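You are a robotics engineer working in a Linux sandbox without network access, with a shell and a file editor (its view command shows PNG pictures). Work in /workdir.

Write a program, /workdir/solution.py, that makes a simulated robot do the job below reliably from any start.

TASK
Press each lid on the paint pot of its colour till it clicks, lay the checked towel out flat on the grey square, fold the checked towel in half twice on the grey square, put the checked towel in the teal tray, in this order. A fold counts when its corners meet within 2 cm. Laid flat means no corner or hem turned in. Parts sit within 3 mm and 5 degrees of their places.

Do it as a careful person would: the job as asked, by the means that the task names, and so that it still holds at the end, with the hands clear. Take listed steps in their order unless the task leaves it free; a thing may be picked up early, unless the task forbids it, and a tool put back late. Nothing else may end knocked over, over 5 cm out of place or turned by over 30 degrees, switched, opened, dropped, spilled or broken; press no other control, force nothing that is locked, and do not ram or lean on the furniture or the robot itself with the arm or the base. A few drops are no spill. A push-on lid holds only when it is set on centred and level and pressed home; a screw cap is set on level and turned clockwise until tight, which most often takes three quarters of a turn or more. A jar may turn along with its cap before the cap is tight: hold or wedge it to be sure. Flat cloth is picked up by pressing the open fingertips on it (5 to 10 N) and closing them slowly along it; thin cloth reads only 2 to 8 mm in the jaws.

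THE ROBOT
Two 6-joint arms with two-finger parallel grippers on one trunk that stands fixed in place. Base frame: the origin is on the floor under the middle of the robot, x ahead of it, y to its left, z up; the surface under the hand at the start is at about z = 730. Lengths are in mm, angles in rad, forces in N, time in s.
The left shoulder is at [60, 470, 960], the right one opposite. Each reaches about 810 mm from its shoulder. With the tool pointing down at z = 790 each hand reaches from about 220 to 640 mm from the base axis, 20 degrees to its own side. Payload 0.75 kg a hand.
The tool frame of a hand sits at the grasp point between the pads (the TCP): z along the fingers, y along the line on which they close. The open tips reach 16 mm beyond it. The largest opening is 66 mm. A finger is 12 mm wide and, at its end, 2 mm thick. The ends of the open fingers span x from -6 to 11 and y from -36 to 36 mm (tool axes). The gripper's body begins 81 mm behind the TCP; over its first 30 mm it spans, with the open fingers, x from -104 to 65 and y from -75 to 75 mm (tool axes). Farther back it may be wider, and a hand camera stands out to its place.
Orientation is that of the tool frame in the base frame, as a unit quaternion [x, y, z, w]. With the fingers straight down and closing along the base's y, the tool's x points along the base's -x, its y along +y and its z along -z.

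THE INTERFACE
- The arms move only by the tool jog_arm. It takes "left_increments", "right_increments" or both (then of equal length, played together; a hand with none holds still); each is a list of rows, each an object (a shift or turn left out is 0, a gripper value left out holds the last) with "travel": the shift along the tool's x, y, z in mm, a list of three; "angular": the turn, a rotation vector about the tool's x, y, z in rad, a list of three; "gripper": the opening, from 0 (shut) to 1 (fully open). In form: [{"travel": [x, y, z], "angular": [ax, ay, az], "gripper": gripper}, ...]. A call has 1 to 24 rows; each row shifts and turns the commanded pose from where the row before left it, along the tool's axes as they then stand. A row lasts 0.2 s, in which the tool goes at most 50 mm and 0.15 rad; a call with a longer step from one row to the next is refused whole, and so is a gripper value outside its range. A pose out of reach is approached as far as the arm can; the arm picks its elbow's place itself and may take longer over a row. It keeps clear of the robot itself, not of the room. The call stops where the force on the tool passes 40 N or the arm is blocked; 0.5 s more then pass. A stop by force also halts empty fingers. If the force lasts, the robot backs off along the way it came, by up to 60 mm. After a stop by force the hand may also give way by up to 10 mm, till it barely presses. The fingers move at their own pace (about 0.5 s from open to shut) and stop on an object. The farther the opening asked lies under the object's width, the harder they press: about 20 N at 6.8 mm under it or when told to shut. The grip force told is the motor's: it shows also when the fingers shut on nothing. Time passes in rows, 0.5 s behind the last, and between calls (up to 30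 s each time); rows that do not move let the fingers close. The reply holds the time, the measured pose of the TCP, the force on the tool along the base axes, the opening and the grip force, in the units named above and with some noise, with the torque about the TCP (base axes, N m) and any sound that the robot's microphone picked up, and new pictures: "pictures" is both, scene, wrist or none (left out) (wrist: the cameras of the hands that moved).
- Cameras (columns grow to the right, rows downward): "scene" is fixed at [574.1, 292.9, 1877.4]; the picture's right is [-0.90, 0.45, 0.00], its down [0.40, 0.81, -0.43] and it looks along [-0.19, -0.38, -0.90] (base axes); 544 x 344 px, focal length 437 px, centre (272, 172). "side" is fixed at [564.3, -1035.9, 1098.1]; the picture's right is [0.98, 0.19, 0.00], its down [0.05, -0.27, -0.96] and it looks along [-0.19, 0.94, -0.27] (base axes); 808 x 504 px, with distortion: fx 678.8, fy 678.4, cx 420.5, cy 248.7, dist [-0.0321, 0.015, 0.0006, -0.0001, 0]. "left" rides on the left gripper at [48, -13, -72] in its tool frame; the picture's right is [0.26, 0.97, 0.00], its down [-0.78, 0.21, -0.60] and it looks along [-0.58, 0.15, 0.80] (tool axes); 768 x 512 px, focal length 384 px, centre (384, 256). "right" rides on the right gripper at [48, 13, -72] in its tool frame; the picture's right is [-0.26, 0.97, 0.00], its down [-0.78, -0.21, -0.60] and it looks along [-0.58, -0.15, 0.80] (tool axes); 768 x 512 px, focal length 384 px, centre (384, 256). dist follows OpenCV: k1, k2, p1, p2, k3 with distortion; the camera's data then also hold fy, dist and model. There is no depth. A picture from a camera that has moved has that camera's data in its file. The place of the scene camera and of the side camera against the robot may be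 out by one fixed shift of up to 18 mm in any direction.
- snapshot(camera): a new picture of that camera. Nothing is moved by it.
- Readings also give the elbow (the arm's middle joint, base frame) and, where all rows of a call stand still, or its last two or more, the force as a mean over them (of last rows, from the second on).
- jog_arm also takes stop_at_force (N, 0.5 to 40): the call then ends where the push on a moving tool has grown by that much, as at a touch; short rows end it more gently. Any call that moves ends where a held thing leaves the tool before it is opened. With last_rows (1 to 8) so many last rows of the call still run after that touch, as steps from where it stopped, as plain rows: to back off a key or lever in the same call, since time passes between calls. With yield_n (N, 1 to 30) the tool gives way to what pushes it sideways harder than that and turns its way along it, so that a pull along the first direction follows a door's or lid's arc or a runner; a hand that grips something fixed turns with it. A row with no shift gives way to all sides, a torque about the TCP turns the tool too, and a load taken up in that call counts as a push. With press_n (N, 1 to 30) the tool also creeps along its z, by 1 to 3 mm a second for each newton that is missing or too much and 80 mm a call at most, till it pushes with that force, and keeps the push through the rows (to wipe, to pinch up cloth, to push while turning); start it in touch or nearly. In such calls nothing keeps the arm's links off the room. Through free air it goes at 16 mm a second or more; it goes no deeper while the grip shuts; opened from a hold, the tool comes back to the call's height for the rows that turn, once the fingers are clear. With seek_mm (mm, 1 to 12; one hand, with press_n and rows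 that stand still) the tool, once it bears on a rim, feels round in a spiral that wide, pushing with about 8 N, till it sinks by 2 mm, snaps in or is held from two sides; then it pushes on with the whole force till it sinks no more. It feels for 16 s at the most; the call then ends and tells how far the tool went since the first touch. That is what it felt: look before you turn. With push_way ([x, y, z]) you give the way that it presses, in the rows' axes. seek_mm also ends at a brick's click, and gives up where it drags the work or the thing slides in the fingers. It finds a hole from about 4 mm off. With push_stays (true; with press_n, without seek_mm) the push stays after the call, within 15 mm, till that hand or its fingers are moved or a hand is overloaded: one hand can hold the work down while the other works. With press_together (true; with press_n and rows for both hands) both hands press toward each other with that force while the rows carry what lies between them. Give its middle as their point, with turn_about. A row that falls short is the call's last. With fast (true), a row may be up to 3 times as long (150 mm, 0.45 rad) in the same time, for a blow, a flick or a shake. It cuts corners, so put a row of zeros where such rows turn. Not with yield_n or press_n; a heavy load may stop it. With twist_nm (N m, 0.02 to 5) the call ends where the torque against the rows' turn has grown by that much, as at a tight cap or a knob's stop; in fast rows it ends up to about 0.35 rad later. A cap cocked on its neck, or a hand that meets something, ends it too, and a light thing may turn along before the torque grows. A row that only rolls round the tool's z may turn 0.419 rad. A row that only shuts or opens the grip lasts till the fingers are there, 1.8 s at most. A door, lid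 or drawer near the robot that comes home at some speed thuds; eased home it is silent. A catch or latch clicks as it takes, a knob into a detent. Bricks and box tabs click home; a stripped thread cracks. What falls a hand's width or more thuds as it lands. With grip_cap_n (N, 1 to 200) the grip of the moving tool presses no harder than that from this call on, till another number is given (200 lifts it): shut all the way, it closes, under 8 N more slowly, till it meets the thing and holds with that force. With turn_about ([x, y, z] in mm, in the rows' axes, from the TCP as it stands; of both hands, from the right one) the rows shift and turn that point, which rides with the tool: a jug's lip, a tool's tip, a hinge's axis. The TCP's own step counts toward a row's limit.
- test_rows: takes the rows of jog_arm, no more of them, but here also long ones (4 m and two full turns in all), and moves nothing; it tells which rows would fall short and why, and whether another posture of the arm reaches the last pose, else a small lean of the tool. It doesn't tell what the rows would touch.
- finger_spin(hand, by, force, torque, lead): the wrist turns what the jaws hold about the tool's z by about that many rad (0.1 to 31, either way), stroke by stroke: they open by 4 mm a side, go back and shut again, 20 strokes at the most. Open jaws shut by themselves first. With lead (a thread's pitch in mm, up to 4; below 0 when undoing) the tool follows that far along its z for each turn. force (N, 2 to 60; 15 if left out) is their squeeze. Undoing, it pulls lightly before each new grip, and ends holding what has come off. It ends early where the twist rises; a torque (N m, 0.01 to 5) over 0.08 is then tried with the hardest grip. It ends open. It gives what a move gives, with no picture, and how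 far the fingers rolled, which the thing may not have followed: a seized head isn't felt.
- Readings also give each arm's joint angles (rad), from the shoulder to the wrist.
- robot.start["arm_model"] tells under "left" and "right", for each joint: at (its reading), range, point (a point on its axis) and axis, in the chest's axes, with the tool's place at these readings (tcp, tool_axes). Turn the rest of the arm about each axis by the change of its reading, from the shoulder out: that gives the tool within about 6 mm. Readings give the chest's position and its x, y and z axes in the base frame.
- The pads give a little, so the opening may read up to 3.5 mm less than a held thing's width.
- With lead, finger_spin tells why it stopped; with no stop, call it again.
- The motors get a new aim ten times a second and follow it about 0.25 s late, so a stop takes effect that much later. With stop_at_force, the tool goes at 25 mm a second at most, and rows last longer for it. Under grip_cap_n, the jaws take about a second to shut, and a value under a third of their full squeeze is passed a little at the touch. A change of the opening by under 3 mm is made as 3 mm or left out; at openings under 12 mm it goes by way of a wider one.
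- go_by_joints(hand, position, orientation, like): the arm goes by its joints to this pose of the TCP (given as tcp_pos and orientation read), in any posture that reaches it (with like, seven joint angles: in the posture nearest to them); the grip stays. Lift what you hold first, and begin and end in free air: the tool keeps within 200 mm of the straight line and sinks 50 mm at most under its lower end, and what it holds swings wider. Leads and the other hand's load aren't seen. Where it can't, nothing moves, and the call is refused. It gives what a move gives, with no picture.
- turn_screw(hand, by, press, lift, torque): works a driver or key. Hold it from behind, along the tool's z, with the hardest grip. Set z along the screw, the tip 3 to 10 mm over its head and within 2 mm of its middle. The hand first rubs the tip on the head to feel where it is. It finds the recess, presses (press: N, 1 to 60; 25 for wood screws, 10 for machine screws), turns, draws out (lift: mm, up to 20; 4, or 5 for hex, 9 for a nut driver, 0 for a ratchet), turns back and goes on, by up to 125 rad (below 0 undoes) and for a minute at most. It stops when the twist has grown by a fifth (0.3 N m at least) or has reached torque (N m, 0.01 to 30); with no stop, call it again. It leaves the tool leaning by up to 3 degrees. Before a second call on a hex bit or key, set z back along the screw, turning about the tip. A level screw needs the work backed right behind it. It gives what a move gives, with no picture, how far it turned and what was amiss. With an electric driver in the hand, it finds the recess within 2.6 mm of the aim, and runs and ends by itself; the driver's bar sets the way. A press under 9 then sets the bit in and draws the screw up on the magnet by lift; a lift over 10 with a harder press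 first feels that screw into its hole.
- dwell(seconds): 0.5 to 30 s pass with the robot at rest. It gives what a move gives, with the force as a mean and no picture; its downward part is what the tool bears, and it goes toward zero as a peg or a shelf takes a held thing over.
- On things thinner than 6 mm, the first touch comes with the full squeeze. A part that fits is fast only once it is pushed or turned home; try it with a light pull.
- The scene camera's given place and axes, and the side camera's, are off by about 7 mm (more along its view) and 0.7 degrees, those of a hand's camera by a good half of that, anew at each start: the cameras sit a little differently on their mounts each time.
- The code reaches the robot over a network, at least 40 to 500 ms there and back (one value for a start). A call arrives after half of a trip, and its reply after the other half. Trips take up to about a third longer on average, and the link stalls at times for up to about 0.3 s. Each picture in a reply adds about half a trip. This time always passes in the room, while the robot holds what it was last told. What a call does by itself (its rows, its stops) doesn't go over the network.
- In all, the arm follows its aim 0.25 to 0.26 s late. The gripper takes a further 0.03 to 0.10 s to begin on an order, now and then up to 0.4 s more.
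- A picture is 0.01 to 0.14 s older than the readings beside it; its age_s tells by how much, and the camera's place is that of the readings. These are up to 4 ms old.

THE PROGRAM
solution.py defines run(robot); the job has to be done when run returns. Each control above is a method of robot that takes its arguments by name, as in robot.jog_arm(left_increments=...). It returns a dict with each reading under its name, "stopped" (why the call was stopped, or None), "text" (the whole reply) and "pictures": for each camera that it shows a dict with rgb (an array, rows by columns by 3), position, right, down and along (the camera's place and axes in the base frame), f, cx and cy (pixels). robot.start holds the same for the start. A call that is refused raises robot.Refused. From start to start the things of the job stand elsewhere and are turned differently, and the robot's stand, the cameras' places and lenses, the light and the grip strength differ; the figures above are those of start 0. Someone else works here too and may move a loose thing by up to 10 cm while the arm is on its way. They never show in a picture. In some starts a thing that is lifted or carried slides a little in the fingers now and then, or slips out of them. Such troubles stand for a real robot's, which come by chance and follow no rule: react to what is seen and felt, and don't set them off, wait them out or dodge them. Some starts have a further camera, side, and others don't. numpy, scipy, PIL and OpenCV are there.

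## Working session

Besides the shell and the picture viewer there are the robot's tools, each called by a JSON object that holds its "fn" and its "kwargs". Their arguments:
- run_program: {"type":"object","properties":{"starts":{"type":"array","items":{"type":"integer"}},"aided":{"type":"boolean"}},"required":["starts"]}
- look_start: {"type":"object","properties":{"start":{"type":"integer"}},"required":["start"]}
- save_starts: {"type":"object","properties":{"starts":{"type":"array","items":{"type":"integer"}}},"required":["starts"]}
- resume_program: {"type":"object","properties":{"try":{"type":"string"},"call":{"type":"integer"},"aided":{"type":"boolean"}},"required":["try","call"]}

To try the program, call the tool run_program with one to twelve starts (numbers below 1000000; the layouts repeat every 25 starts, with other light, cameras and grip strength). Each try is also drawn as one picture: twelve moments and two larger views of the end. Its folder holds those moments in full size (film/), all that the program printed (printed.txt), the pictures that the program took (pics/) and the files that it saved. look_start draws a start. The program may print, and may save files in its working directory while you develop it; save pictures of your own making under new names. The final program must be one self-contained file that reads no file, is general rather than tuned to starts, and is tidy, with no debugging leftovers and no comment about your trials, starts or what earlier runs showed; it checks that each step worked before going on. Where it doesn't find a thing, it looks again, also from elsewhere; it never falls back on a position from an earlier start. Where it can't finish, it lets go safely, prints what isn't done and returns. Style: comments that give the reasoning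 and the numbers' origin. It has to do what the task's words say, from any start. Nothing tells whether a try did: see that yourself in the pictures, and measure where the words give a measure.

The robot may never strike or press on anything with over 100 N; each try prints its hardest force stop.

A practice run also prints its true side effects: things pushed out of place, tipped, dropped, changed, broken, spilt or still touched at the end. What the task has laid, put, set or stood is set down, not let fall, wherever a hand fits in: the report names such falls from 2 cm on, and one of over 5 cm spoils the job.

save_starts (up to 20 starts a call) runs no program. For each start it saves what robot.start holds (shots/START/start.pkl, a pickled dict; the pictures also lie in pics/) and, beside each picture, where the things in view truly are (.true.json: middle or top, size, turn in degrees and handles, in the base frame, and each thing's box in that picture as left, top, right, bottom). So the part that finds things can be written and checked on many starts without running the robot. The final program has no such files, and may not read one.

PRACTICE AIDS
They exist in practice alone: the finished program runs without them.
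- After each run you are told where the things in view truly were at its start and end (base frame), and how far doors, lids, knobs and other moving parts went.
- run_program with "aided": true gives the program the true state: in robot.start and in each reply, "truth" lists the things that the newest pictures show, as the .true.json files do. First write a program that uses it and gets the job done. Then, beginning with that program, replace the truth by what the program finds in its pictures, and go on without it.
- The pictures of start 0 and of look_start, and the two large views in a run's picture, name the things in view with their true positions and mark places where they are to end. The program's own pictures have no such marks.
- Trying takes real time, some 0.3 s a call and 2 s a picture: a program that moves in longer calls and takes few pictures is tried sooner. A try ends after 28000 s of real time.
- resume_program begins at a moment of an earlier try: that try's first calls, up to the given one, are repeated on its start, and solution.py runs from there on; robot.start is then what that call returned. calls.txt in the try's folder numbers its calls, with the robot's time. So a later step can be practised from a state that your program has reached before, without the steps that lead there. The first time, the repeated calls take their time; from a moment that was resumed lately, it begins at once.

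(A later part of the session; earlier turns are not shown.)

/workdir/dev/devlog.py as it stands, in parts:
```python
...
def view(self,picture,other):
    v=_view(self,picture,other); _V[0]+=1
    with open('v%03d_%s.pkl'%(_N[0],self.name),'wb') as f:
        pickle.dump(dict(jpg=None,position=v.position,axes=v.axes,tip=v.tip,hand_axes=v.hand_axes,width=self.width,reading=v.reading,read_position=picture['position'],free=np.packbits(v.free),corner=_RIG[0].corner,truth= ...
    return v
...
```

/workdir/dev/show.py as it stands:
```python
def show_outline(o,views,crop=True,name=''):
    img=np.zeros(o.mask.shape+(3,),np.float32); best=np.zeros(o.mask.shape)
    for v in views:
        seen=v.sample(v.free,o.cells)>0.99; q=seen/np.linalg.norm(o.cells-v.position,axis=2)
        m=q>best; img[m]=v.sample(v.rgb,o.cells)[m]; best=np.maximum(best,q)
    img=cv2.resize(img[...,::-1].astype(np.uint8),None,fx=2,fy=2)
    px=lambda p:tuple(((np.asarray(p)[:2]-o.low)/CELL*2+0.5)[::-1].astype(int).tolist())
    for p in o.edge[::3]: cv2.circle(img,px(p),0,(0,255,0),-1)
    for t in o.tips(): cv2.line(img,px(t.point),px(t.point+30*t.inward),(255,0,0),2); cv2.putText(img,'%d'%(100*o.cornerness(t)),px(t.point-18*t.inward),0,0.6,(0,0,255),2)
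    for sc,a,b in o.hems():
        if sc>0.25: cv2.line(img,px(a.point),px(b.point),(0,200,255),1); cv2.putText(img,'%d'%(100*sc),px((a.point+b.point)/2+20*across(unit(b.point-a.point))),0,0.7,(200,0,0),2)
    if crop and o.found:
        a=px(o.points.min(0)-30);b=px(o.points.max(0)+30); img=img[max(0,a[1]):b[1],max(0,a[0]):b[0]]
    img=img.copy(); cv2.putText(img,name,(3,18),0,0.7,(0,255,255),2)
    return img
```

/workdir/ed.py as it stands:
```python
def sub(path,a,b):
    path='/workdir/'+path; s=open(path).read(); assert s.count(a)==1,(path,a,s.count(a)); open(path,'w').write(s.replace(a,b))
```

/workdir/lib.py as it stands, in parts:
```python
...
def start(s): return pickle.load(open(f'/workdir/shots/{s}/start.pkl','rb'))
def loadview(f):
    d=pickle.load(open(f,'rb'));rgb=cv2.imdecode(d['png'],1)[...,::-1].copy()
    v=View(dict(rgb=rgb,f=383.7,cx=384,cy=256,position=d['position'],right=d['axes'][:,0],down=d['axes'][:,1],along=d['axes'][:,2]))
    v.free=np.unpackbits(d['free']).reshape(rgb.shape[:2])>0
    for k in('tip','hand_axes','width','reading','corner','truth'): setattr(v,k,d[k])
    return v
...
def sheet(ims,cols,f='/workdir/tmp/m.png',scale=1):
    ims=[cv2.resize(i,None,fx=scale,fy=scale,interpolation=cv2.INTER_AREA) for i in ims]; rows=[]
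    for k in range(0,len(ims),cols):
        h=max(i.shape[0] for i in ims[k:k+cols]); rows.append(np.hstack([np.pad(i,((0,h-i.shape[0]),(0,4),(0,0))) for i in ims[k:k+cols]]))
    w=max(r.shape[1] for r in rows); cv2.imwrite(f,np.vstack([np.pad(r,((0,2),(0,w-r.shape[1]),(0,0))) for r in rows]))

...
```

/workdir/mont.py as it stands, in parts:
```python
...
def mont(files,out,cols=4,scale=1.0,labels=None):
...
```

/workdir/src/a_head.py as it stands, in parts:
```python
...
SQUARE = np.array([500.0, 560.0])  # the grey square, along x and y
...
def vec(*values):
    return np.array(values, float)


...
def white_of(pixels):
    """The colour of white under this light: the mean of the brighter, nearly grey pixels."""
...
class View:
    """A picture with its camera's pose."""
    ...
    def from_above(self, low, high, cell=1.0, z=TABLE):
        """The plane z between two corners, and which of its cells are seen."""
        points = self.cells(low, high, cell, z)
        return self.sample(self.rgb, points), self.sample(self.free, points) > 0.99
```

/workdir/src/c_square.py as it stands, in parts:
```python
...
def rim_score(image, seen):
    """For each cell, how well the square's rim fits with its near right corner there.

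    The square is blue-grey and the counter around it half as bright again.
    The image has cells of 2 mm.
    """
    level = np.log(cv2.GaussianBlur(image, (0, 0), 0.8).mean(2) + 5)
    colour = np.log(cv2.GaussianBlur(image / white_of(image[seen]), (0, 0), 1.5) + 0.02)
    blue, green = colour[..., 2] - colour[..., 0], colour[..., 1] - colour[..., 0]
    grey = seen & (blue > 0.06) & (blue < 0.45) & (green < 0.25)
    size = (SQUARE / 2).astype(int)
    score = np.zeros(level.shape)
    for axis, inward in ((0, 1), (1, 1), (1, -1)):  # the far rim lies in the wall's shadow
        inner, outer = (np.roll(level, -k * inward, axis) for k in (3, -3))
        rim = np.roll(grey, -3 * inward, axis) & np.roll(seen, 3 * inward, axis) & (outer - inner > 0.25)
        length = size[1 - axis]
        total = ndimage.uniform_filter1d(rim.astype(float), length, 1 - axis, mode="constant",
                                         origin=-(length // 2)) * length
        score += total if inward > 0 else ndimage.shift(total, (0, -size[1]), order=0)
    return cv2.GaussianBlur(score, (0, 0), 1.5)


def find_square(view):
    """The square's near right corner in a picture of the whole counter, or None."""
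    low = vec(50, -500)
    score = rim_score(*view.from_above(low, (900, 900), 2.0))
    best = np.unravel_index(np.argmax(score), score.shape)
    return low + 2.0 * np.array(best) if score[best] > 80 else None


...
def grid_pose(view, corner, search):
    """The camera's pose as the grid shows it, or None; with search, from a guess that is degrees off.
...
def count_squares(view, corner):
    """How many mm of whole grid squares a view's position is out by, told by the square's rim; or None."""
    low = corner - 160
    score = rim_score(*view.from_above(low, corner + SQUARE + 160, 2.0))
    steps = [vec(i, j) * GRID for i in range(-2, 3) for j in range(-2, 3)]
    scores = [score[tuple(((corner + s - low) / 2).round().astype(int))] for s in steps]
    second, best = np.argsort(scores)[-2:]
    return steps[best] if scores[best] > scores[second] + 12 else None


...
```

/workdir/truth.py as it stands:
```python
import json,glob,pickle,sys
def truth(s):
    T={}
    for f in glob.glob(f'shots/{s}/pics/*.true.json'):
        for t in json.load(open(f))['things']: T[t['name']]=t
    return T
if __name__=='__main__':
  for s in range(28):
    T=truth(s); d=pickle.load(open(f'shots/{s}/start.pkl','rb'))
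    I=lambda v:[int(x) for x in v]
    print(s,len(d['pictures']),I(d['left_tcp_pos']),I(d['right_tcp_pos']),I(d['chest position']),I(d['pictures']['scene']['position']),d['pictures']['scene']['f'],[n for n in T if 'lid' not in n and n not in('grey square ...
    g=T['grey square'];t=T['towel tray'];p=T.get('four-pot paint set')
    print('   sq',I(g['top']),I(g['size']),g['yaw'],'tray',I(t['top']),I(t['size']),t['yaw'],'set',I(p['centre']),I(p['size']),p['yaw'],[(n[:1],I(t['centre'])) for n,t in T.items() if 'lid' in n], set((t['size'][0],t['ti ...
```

View /workdir/tmp/m.png

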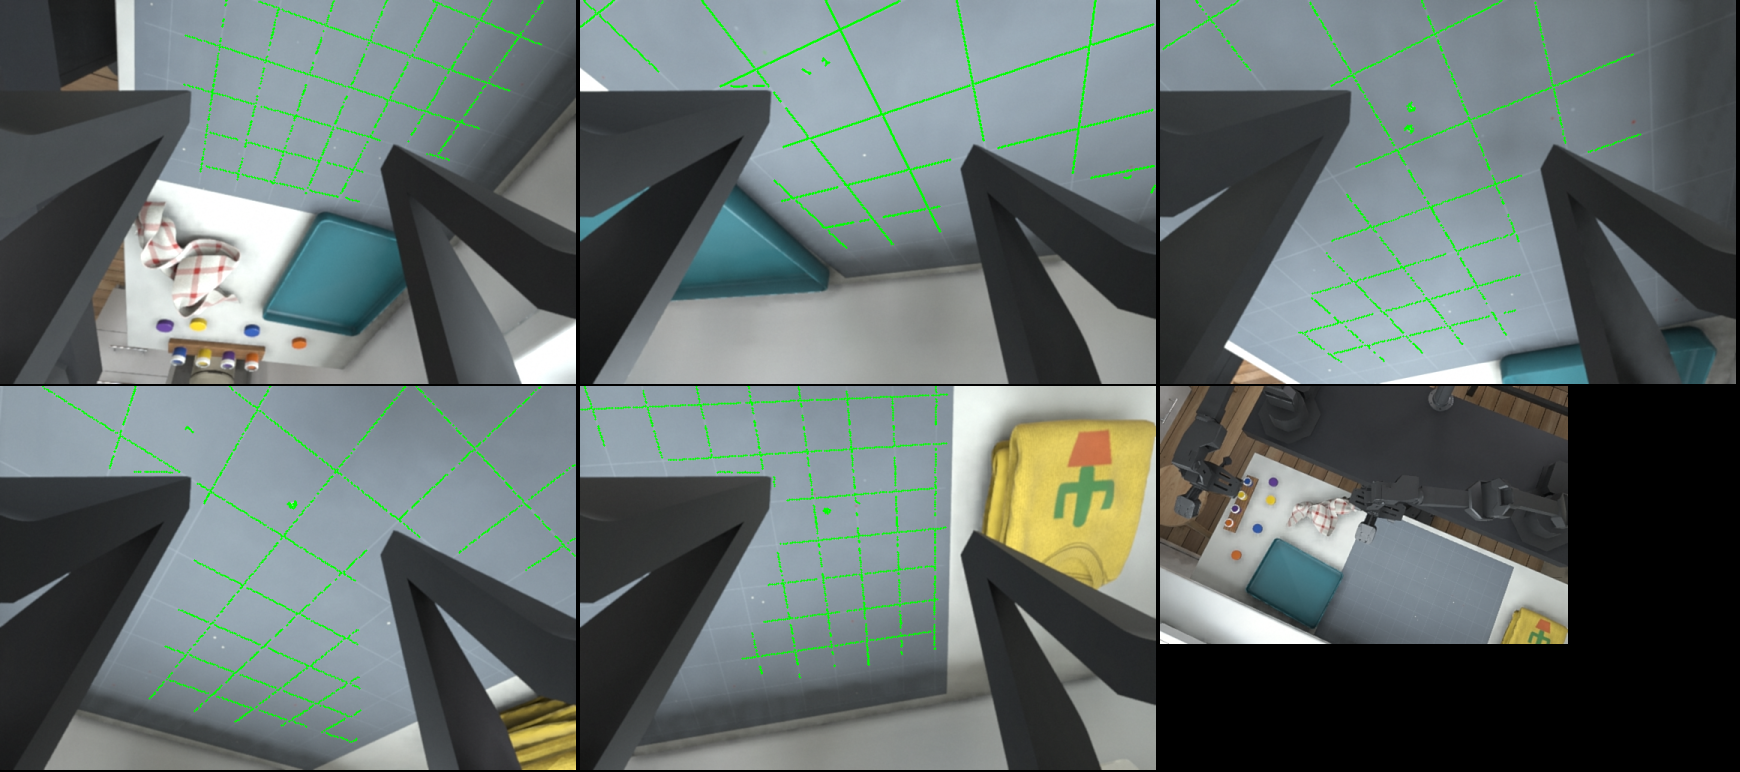

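```bash
cd /workdir; cat > tmp/c114.py <<'E'
import sys; sys.path.insert(0,'/workdir')
exec(open('/workdir/lib.py').read())
ims=[]
for f in sorted(glob.glob('runs/075_start114/v*.pkl'))[:5:4]:
    v=loadview(f); v.position,v.axes=grid_pose(v,v.corner,True); corner=v.corner
    low=corner-160; im,seen=v.from_above(low,corner+SQUARE+160,2.0); score=rim_score(im,seen)
    print(np.array([[score[tuple(((corner+vec(i,j)*50-low)/2).round().astype(int))] for j in range(-2,3)] for i in range(-2,3)]))
    print(white_of(im[seen]),v.white,im[200,200],np.unravel_index(score.argmax(),score.shape),score.max())
    colour=np.log(cv2.GaussianBlur(im/white_of(im[seen]),(0,0),1.5)+0.02); blue=colour[...,2]-colour[...,0]; print(blue[200,200])
    ims+=[(im*seen[...,None])[...,::-1].astype(np.uint8),cv2.cvtColor(np.clip(score*3,0,255).astype(np.uint8),8)]
sheet(ims,4)
E
python3 tmp/c114.py
```

```text
[[ 0.   0.  11.2  0.   0. ]
 [25.7 25.7 36.9 25.7 25.7]
 [ 0.   0.  11.2  0.   0. ]
 [ 0.   0.   9.3  0.   0. ]
 [ 0.   0.   7.4  0.   0. ]]
[171.1 181.9 187.9] [169.1 178.8 183.8] [143.6 159.  169.6] (np.int64(57), np.int64(82)) 64.30904377816428
0.066398114
[[0. 0. 0. 0. 0.]
 [0. 0. 0. 0. 0.]
 [0. 0. 0. 0. 0.]
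 [0. 0. 0. 0. 0.]
 [0. 0. 0. 0. 0.]]
[160.5 172.7 179.9] [162.3 173.8 179.5] [58.3 60.4 61.3] (np.int64(0), np.int64(0)) 0.0
-0.06323564
```

View /workdir/tmp/m.png

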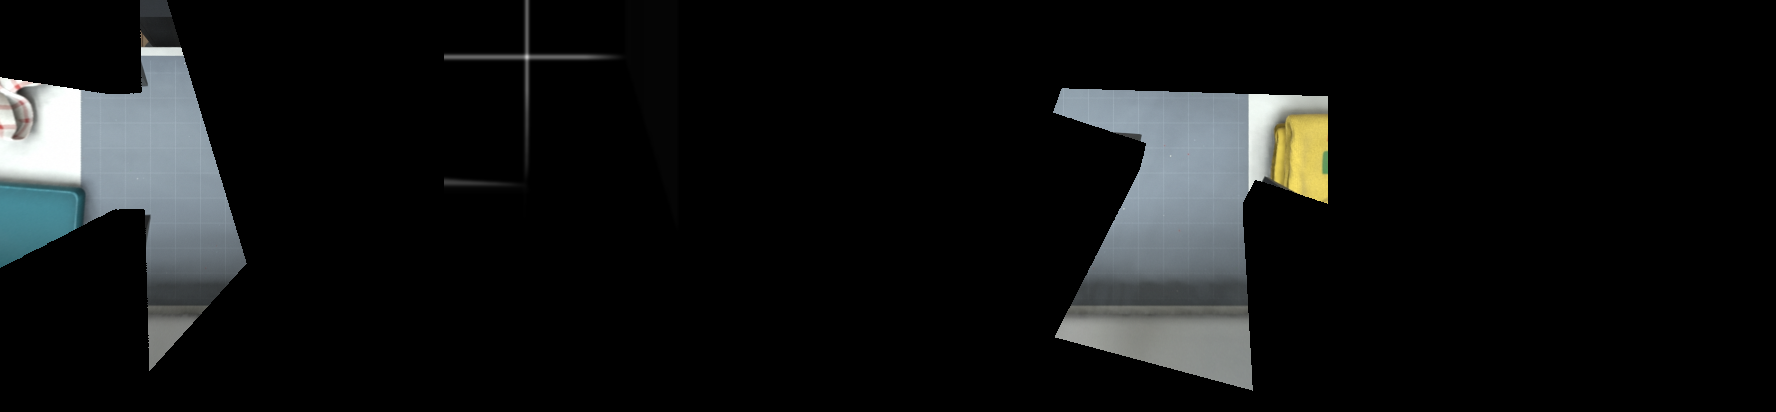

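```bash
cd /workdir; cp -r src src_old4; python3 - <<'E'
from ed import sub
sub('src/c_square.py','''    The square is blue-grey and the counter around it half as bright again.
    The image has cells of 2 mm.
    """
    level = np.log(cv2.GaussianBlur(image, (0, 0), 0.8).mean(2) + 5)
    colour = np.log(cv2.GaussianBlur(image / white_of(image[seen]), (0, 0), 1.5) + 0.02)
    blue, green = colour[..., 2] - colour[..., 0], colour[..., 1] - colour[..., 0]
    grey = seen & (blue > 0.06) & (blue < 0.45) & (green < 0.25)
    size = (SQUARE / 2).astype(int)
    score = np.zeros(level.shape)
    for axis, inward in ((0, 1), (1, 1), (1, -1)):  # the far rim lies in the wall's shadow
        inner, outer = (np.roll(level, -k * inward, axis) for k in (3, -3))
        rim = np.roll(grey, -3 * inward, axis) & np.roll(seen, 3 * inward, axis) & (outer - inner > 0.25)
''','''    The square is a little bluer than the counter around it, which is half as bright again.
    The image has cells of 2 mm.
    """
    colour = np.log(cv2.GaussianBlur(image, (0, 0), 1.0) + 5)
    size = (SQUARE / 2).astype(int)
    score = np.zeros(seen.shape)
    for axis, inward in ((0, 1), (1, 1), (1, -1)):  # the far rim lies in the wall's shadow
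        red, green, blue = np.moveaxis(np.roll(colour, 3 * inward, axis) - np.roll(colour, -3 * inward, axis), 2, 0)
        rim = (np.roll(seen, 3, axis) & np.roll(seen, -3, axis)
               & (green > 0.25) & (red - blue > 0.02) & (red - blue < 0.45) & (red - green < 0.25))
''')
sub('src/c_square.py','''    score = rim_score(*view.from_above(low, corner + SQUARE + 160, 2.0))
''','''    score = ndimage.maximum_filter(rim_score(*view.from_above(low, corner + SQUARE + 160, 2.0)), 5)
''')
E
cat > tmp/crim.py <<'E'
import sys; sys.path.insert(0,'/workdir')
exec(open('/workdir/lib.py').read())
import json,re
out=[]
for s in range(28):
    st=start(s); v=View(st['pictures']['scene']); t=[x for x in json.load(open(f'shots/{s}/pics/000_scene.true.json'))['things'] if x['name']=='grey square'][0]
    sc=rim_score(*v.from_above(vec(50,-500),(900,900),2.0)); c=find_square(v); out.append((s,int(sc.max()),None if c is None else (c-(np.array(t['top'][:2])-SQUARE/2)).astype(int).tolist()))
print(out)
for d in sorted(glob.glob('runs/07[045]*')):
    r=[]
    for arm in('left','right'):
        fs=sorted(glob.glob(d+f'/v*_{arm}.pkl'))
        if not fs: continue
        v=loadview(fs[0]); g=grid_pose(v,v.corner,True)
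        if g is None: r.append(None); continue
        v.position,v.axes=g; corner=v.corner; low=corner-160
        score=ndimage.maximum_filter(rim_score(*v.from_above(low,corner+SQUARE+160,2.0)),5)
        S=np.array([[score[tuple(((corner+vec(i,j)*50-low)/2).round().astype(int))] for j in range(-2,3)] for i in range(-2,3)])
        r.append((np.array(np.unravel_index(S.argmax(),S.shape)).tolist(),np.sort(S.ravel())[-2:].astype(int).tolist()))
    print(d[5:],r)
E
time python3 tmp/crim.py
```

```text
[(0, 393, [4, 3]), (1, 448, [2, -5]), (2, 538, [0, -11]), (3, 578, [-12, -21]), (4, 447, [-8, 19]), (5, 372, [-14, 11]), (6, 563, [-22, -1]), (7, 397, [4, 1]), (8, 636, [-24, -5]), (9, 491, [-2, 1]), (10, 551, [-16, 3]), (11, 493, [0, -5]), (12, 476, [-4, 1]), (13, 377, [6, 9]), (14, 546, [12, 3]), (15, 533, [8, -5]), (16, 510, [8, -7]), (17, 501, [12, 3]), (18, 460, [0, -13]), (19, 397, [-10, -27]), (20, 363, [0, 13]), (21, 532, [-30, 9]), (22, 380, [6, -17]), (23, 464, [-16, -11]), (24, 440, [18, -5]), (25, 367, [-6, 3]), (26, 521, [0, -13]), (27, 382, [6, 15])]
070_start0 [([2, 2], [109, 150]), ([2, 2], [295, 307])]
070_start1 [([2, 2], [119, 168]), ([2, 2], [300, 306])]
070_start12 [([2, 2], [116, 162]), ([2, 2], [332, 348])]
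070_start17 [([2, 2], [120, 161]), ([2, 2], [297, 339])]
070_start19 [([2, 3], [107, 151]), ([2, 2], [321, 381])]
070_start2 [([2, 2], [103, 146]), ([2, 2], [308, 330])]
070_start23 [([2, 2], [114, 165]), ([2, 2], [306, 362])]
070_start24 [([2, 2], [100, 146]), ([2, 2], [219, 222])]
070_start7 [([2, 2], [105, 149]), ([2, 2], [309, 343])]
070_start8 [([2, 2], [110, 203]), ([2, 2], [319, 448])]
074_start0 [([2, 2], [108, 150]), ([2, 2], [302, 314])]
074_start1 [([2, 2], [119, 168]), ([2, 2], [302, 308])]
074_start12 [([2, 2], [117, 163]), ([2, 2], [330, 345])]
074_start17 [([2, 2], [120, 161]), ([2, 2], [300, 340])]
074_start19 [([2, 3], [107, 152]), ([2, 2], [321, 384])]
074_start2 [([2, 2], [104, 147]), ([2, 2], [312, 345])]
074_start23 [([2, 2], [114, 165]), ([2, 2], [315, 371])]
074_start24 [([2, 2], [100, 146]), ([2, 2], [220, 223])]
074_start7 [([2, 2], [105, 150]), ([2, 2], [309, 343])]
074_start8 [([2, 2], [110, 203]), ([2, 2], [320, 451])]
075_start100 [([2, 2], [108, 155]), ([2, 2], [277, 281])]
075_start102 [([2, 2], [108, 153]), ([2, 2], [307, 359])]
075_start103 [([2, 2], [121, 157]), ([2, 2], [307, 340])]
075_start105 [([2, 2], [120, 163]), ([2, 2], [310, 343])]
075_start107 [([2, 2], [102, 146]), ([2, 2], [311, 346])]
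075_start108 [([1, 2], [118, 162]), ([2, 2], [323, 422])]
075_start112 [([2, 2], [116, 161]), ([2, 2], [277, 279])]
075_start114 [([1, 2], [96, 135])]
075_start117 [([2, 2], [116, 164]), ([2, 2], [306, 346])]
075_start119 [([2, 2], [111, 155]), ([2, 2], [318, 409])]
075_start123 [([2, 2], [109, 159]), ([2, 2], [294, 338])]
075_start124 [([2, 2], [109, 159]), ([1, 2], [184, 189])]
real	1m1.299s
user	1m4.176s
sys	0m1.376s
```

```bash
cd /workdir; cat > tmp/noears.py <<'E'
import glob,re,sys
sys.path.insert(0,'/workdir')
from mont import mont
fs=[];ls=[]
for d in sorted(glob.glob(f'runs/{sys.argv[1]}*')):
    L=open(d+'/log.txt').read().split('\n')
    for i,l in enumerate(L):
        if 'TOWEL drawn' in l and 'show_ears' in L[i+1]+L[i+2]+L[i+3] or ('TOWEL drawn' in l and 'view_of/travel r' in L[i+1]):
            j=next((k for k in range(i,len(L)) if L[k].startswith('HEMS') or L[k].startswith('EARS')),len(L)-1)
            if not L[j].startswith('EARS'):
                os_=[x for x in L[i:j] if x.startswith('OUTLINE')]
                print(d[-3:],l[:100]); print('     ',L[i-1][:70],'|',[x[8:150] for x in os_[:2]],[x for x in L[i:j] if x.startswith(('TIP','PINCH'))])
                n=int(os_[0].split()[1]); fs.append(f'{d}/o{n:03d}.png'); ls.append(f'{d[-3:]} #{n}')
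mont(fs,'tmp/m.png',5,0.6,ls)
E
python3 tmp/noears.py 075
```

```text
100 #42 TOWEL drawn [[124, 576, 62], [88, 521, 10], [109, 277, 1], [180, 425, 3]] 0.26 803.0 edges [ 83.
      #41 draw_out/carry/shift l t=89/207 [274.2 416.1 759.1] roll 0.1 lean  | ['44 22763 [([61, 271], 8), ([169, 346], 11), ([189, 442], 10)]', '50 31680 [([62, 267], 9), ([187, 430], 10), ([150, 571], 9), ([93, 573], 11), ([65, 543], 9)]'] []
103 #38 TOWEL drawn [[47, 457, 1], [86, 416, 1], [137, 151, 2], [97, 340, 1]] 0.32 776.0 edges [ 56.6 26
      #37 draw_out/carry/shift l t=80/179 [320.5 472.5 753.7] roll 0.0 lean  | ['40 30258 [([138, 154], 8), ([157, 477], 9)]', '46 35824 [([47, 310], 11), ([141, 153], 8), ([159, 441], 10), ([104, 518], 8), ([38, 460], 8), ([43, 432], 10)]'] []
103 #250 TOWEL drawn [[73, 105, 5], [81, 118, 1], [77, 482, 1], [47, 448, 1]] 0.41 780.0 edges [ 15.8 36
      #249 draw_out/carry/shift l t=436/1349 [318.2 473.8 755.1] roll 0.2 le | ['252 39516 [([74, 104], 2), ([196, 143], 4), ([118, 488], 8)]', '260 46696 [([77, 103], 2), ([195, 130], 3), ([101, 497], 8), ([52, 487], 9)]'] []
105 #142 TOWEL drawn [[-44, 253, -5], [112, 232, 19], [70, 401, 1], [92, 535, 38]] 0.46 791.0 edges [159
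      #141 draw_out/carry/shift l t=308/929 [316.2 414.  753.9] roll 0.2 lea | ['144 36472 [([153, 208], 9)]', '152 52132 [([-35, 244], 6), ([157, 207], 9), ([132, 517], 11), ([60, 540], 9), ([61, 486], 10), ([59, 466], 9)]'] []
108 #139 TOWEL drawn [[193, 90, 1], [31, 202, 13], [97, 509, 50], [61, 370, 1]] 0.41 780.0 edges [197.3 
      #138 draw_out/carry/shift l t=265/892 [372.  452.3 756.6] roll -0.1 le | ['141 33626 [([192, 86], 5), ([33, 192], 8), ([131, 119], 11), ([217, 135], 10)]', '149 45504 [([26, 199], 3), ([195, 84], 3), ([15, 370], 9), ([43, 275], 11), ([216, 125], 11), ([93, 547], 10)]'] []
112 #223 TOWEL drawn [[101, 494, 26], [53, 441, 13], [51, 247, 1], [52, 140, 1]] 0.34 776.0 edges [ 72.7
      #222 draw_out/carry/shift l t=400/1337 [333.  469.3 755.9] roll 0.2 le | ['225 31245 [([55, 142], 8), ([149, 141], 10), ([152, 478], 10)]', '233 38400 [([20, 229], 6), ([55, 140], 8), ([150, 134], 9), ([90, 499], 9), ([49, 435], 10)]'] []
117 #60 TOWEL drawn [[187, 211, 1], [49, 148, 13], [55, 511, 5], [69, 405, 26]] 0.32 774.0 edges [152.2 
      #59 draw_out/carry/shift l t=133/328 [374.8 447.6 754.2] roll 0.1 lean | ['62 34420 [([185, 206], 3), ([52, 153], 9), ([93, 158], 11), ([174, 402], 11)]', '70 36326 [([188, 209], 2), ([52, 148], 9), ([95, 147], 10), ([175, 388], 10), ([114, 523], 10), ([54, 498], 9)]'] []
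117 #85 TOWEL drawn [[92, 522, 26], [101, 382, 1], [13, 57, 1], [99, 193, 1]] 0.41 776.0 edges [142.5 33
      #84 draw_out/carry/shift l t=186/476 [378.2 446.8 755.9] roll 0.1 lean | ['87 38187 [([-19, 104], 11), ([75, 485], 11)]', '89 16501 [([17, 53], 1), ([-13, 193], 9)]'] []
117 #191 TOWEL drawn [[30, 193, 8], [72, 347, 1], [74, 391, 11], [88, 508, 43]] 0.26 776.0 edges [159.8 
      #190 draw_out/carry/shift l t=388/1262 [377.7 446.2 756.7] roll -0.0 l | ['193 30222 [([39, 188], 8), ([78, 517], 9)]', '201 29225 [([44, 187], 8), ([162, 496], 9), ([95, 520], 8)]'] []
117 #216 TOWEL drawn [[108, 520, 38], [111, 449, 1], [126, 159, 1], [157, 210, 1]] 0.32 786.0 edges [ 80
      #215 draw_out/carry/shift l t=438/1449 [377.6 444.1 755.1] roll 0.1 le | ['218 34287 [([43, 188], 9), ([138, 163], 8), ([135, 535], 8)]', '226 38049 [([43, 186], 2), ([141, 160], 8), ([108, 563], 9)]'] []
117 #249 TOWEL drawn [[94, 161, 2], [107, 155, 12], [98, 512, 1], [56, 459, 1]] 0.33 782.0 edges [ 17.5 
      #248 draw_out/carry/shift l t=504/1668 [375.1 446.7 757.3] roll -0.0 l | ['251 37100 [([95, 162], 10), ([170, 175], 11), ([121, 515], 8)]', '257 42009 [([109, 150], 0), ([167, 162], 11), ([120, 552], 8), ([42, 513], 8)]'] []
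119 #62 TOWEL drawn [[163, 106, 1], [126, 141, 1], [43, 481, 13], [23, 387, 3]] 0.39 776.0 edges [ 50.9 
      #61 draw_out/carry/shift l t=124/335 [316.1 473.8 758.2] roll 0.1 lean | ['64 32060 [([159, 100], 3), ([29, 158], 10)]', '72 44579 [([17, 378], 4), ([31, 158], 9), ([163, 109], 8), ([120, 520], 8), ([48, 496], 9)]'] []
123 #138 TOWEL drawn [[-11, 97, 1], [85, 138, 15], [63, 335, 1], [97, 421, 46]] 0.36 786.0 edges [105.3 
      #137 draw_out/carry/shift l t=257/804 [375.6 451.1 756.7] roll -0.2 le | ['140 21269 [([152, 183], 9), ([189, 299], 11), ([129, 438], 9)]', '148 40956 [([-9, 92], 0), ([151, 170], 9), ([187, 286], 10), ([151, 401], 10), ([99, 439], 9)]'] []
124 #92 TOWEL drawn [[155, 234, 10], [51, 173, 6], [169, 347, 1], [88, 512, 1]] 0.37 774.0 edges [120.6 
      #91 draw_out/carry/shift l t=211/498 [332.  465.8 755.4] roll 0.0 lean | ['94 37323 [([54, 172], 0), ([159, 241], 9), ([169, 346], 11), ([119, 522], 10), ([84, 550], 9)]', '102 40824 [([52, 171], 1), ([156, 226], 5), ([166, 346], 10), ([96, 546], 9), ([-22, 318], 11)]'] []
124 #136 TOWEL drawn [[115, 377, 1], [94, 503, 21], [159, 292, 1], [136, 157, 1]] 0.3 784.0 edges [129.3
      #135 draw_out/carry/shift l t=298/779 [330.7 465.4 755.1] roll 0.0 lea | ['138 34578 [([152, 151], 9), ([76, 554], 9)]', '146 34413 [([153, 147], 8), ([156, 293], 11), ([98, 573], 8)]'] []
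124 #357 TOWEL drawn [[-6, 200, 14], [16, 261, 1], [92, 447, 1], [94, 519, 47]] 0.37 792.0 edges [ 66.1 
      #356 draw_out/carry/shift l t=710/2205 [331.2 466.2 756.7] roll -0.1 l | ['359 37986 [([114, 194], 5), ([165, 368], 11), ([186, 413], 11), ([175, 481], 10), ([77, 527], 11)]', '367 42212 [([189, 451], 5), ([-3, 200], 9), ([111, 190], 9), ([183, 390], 11), ([106, 550], 8)]'] []
```

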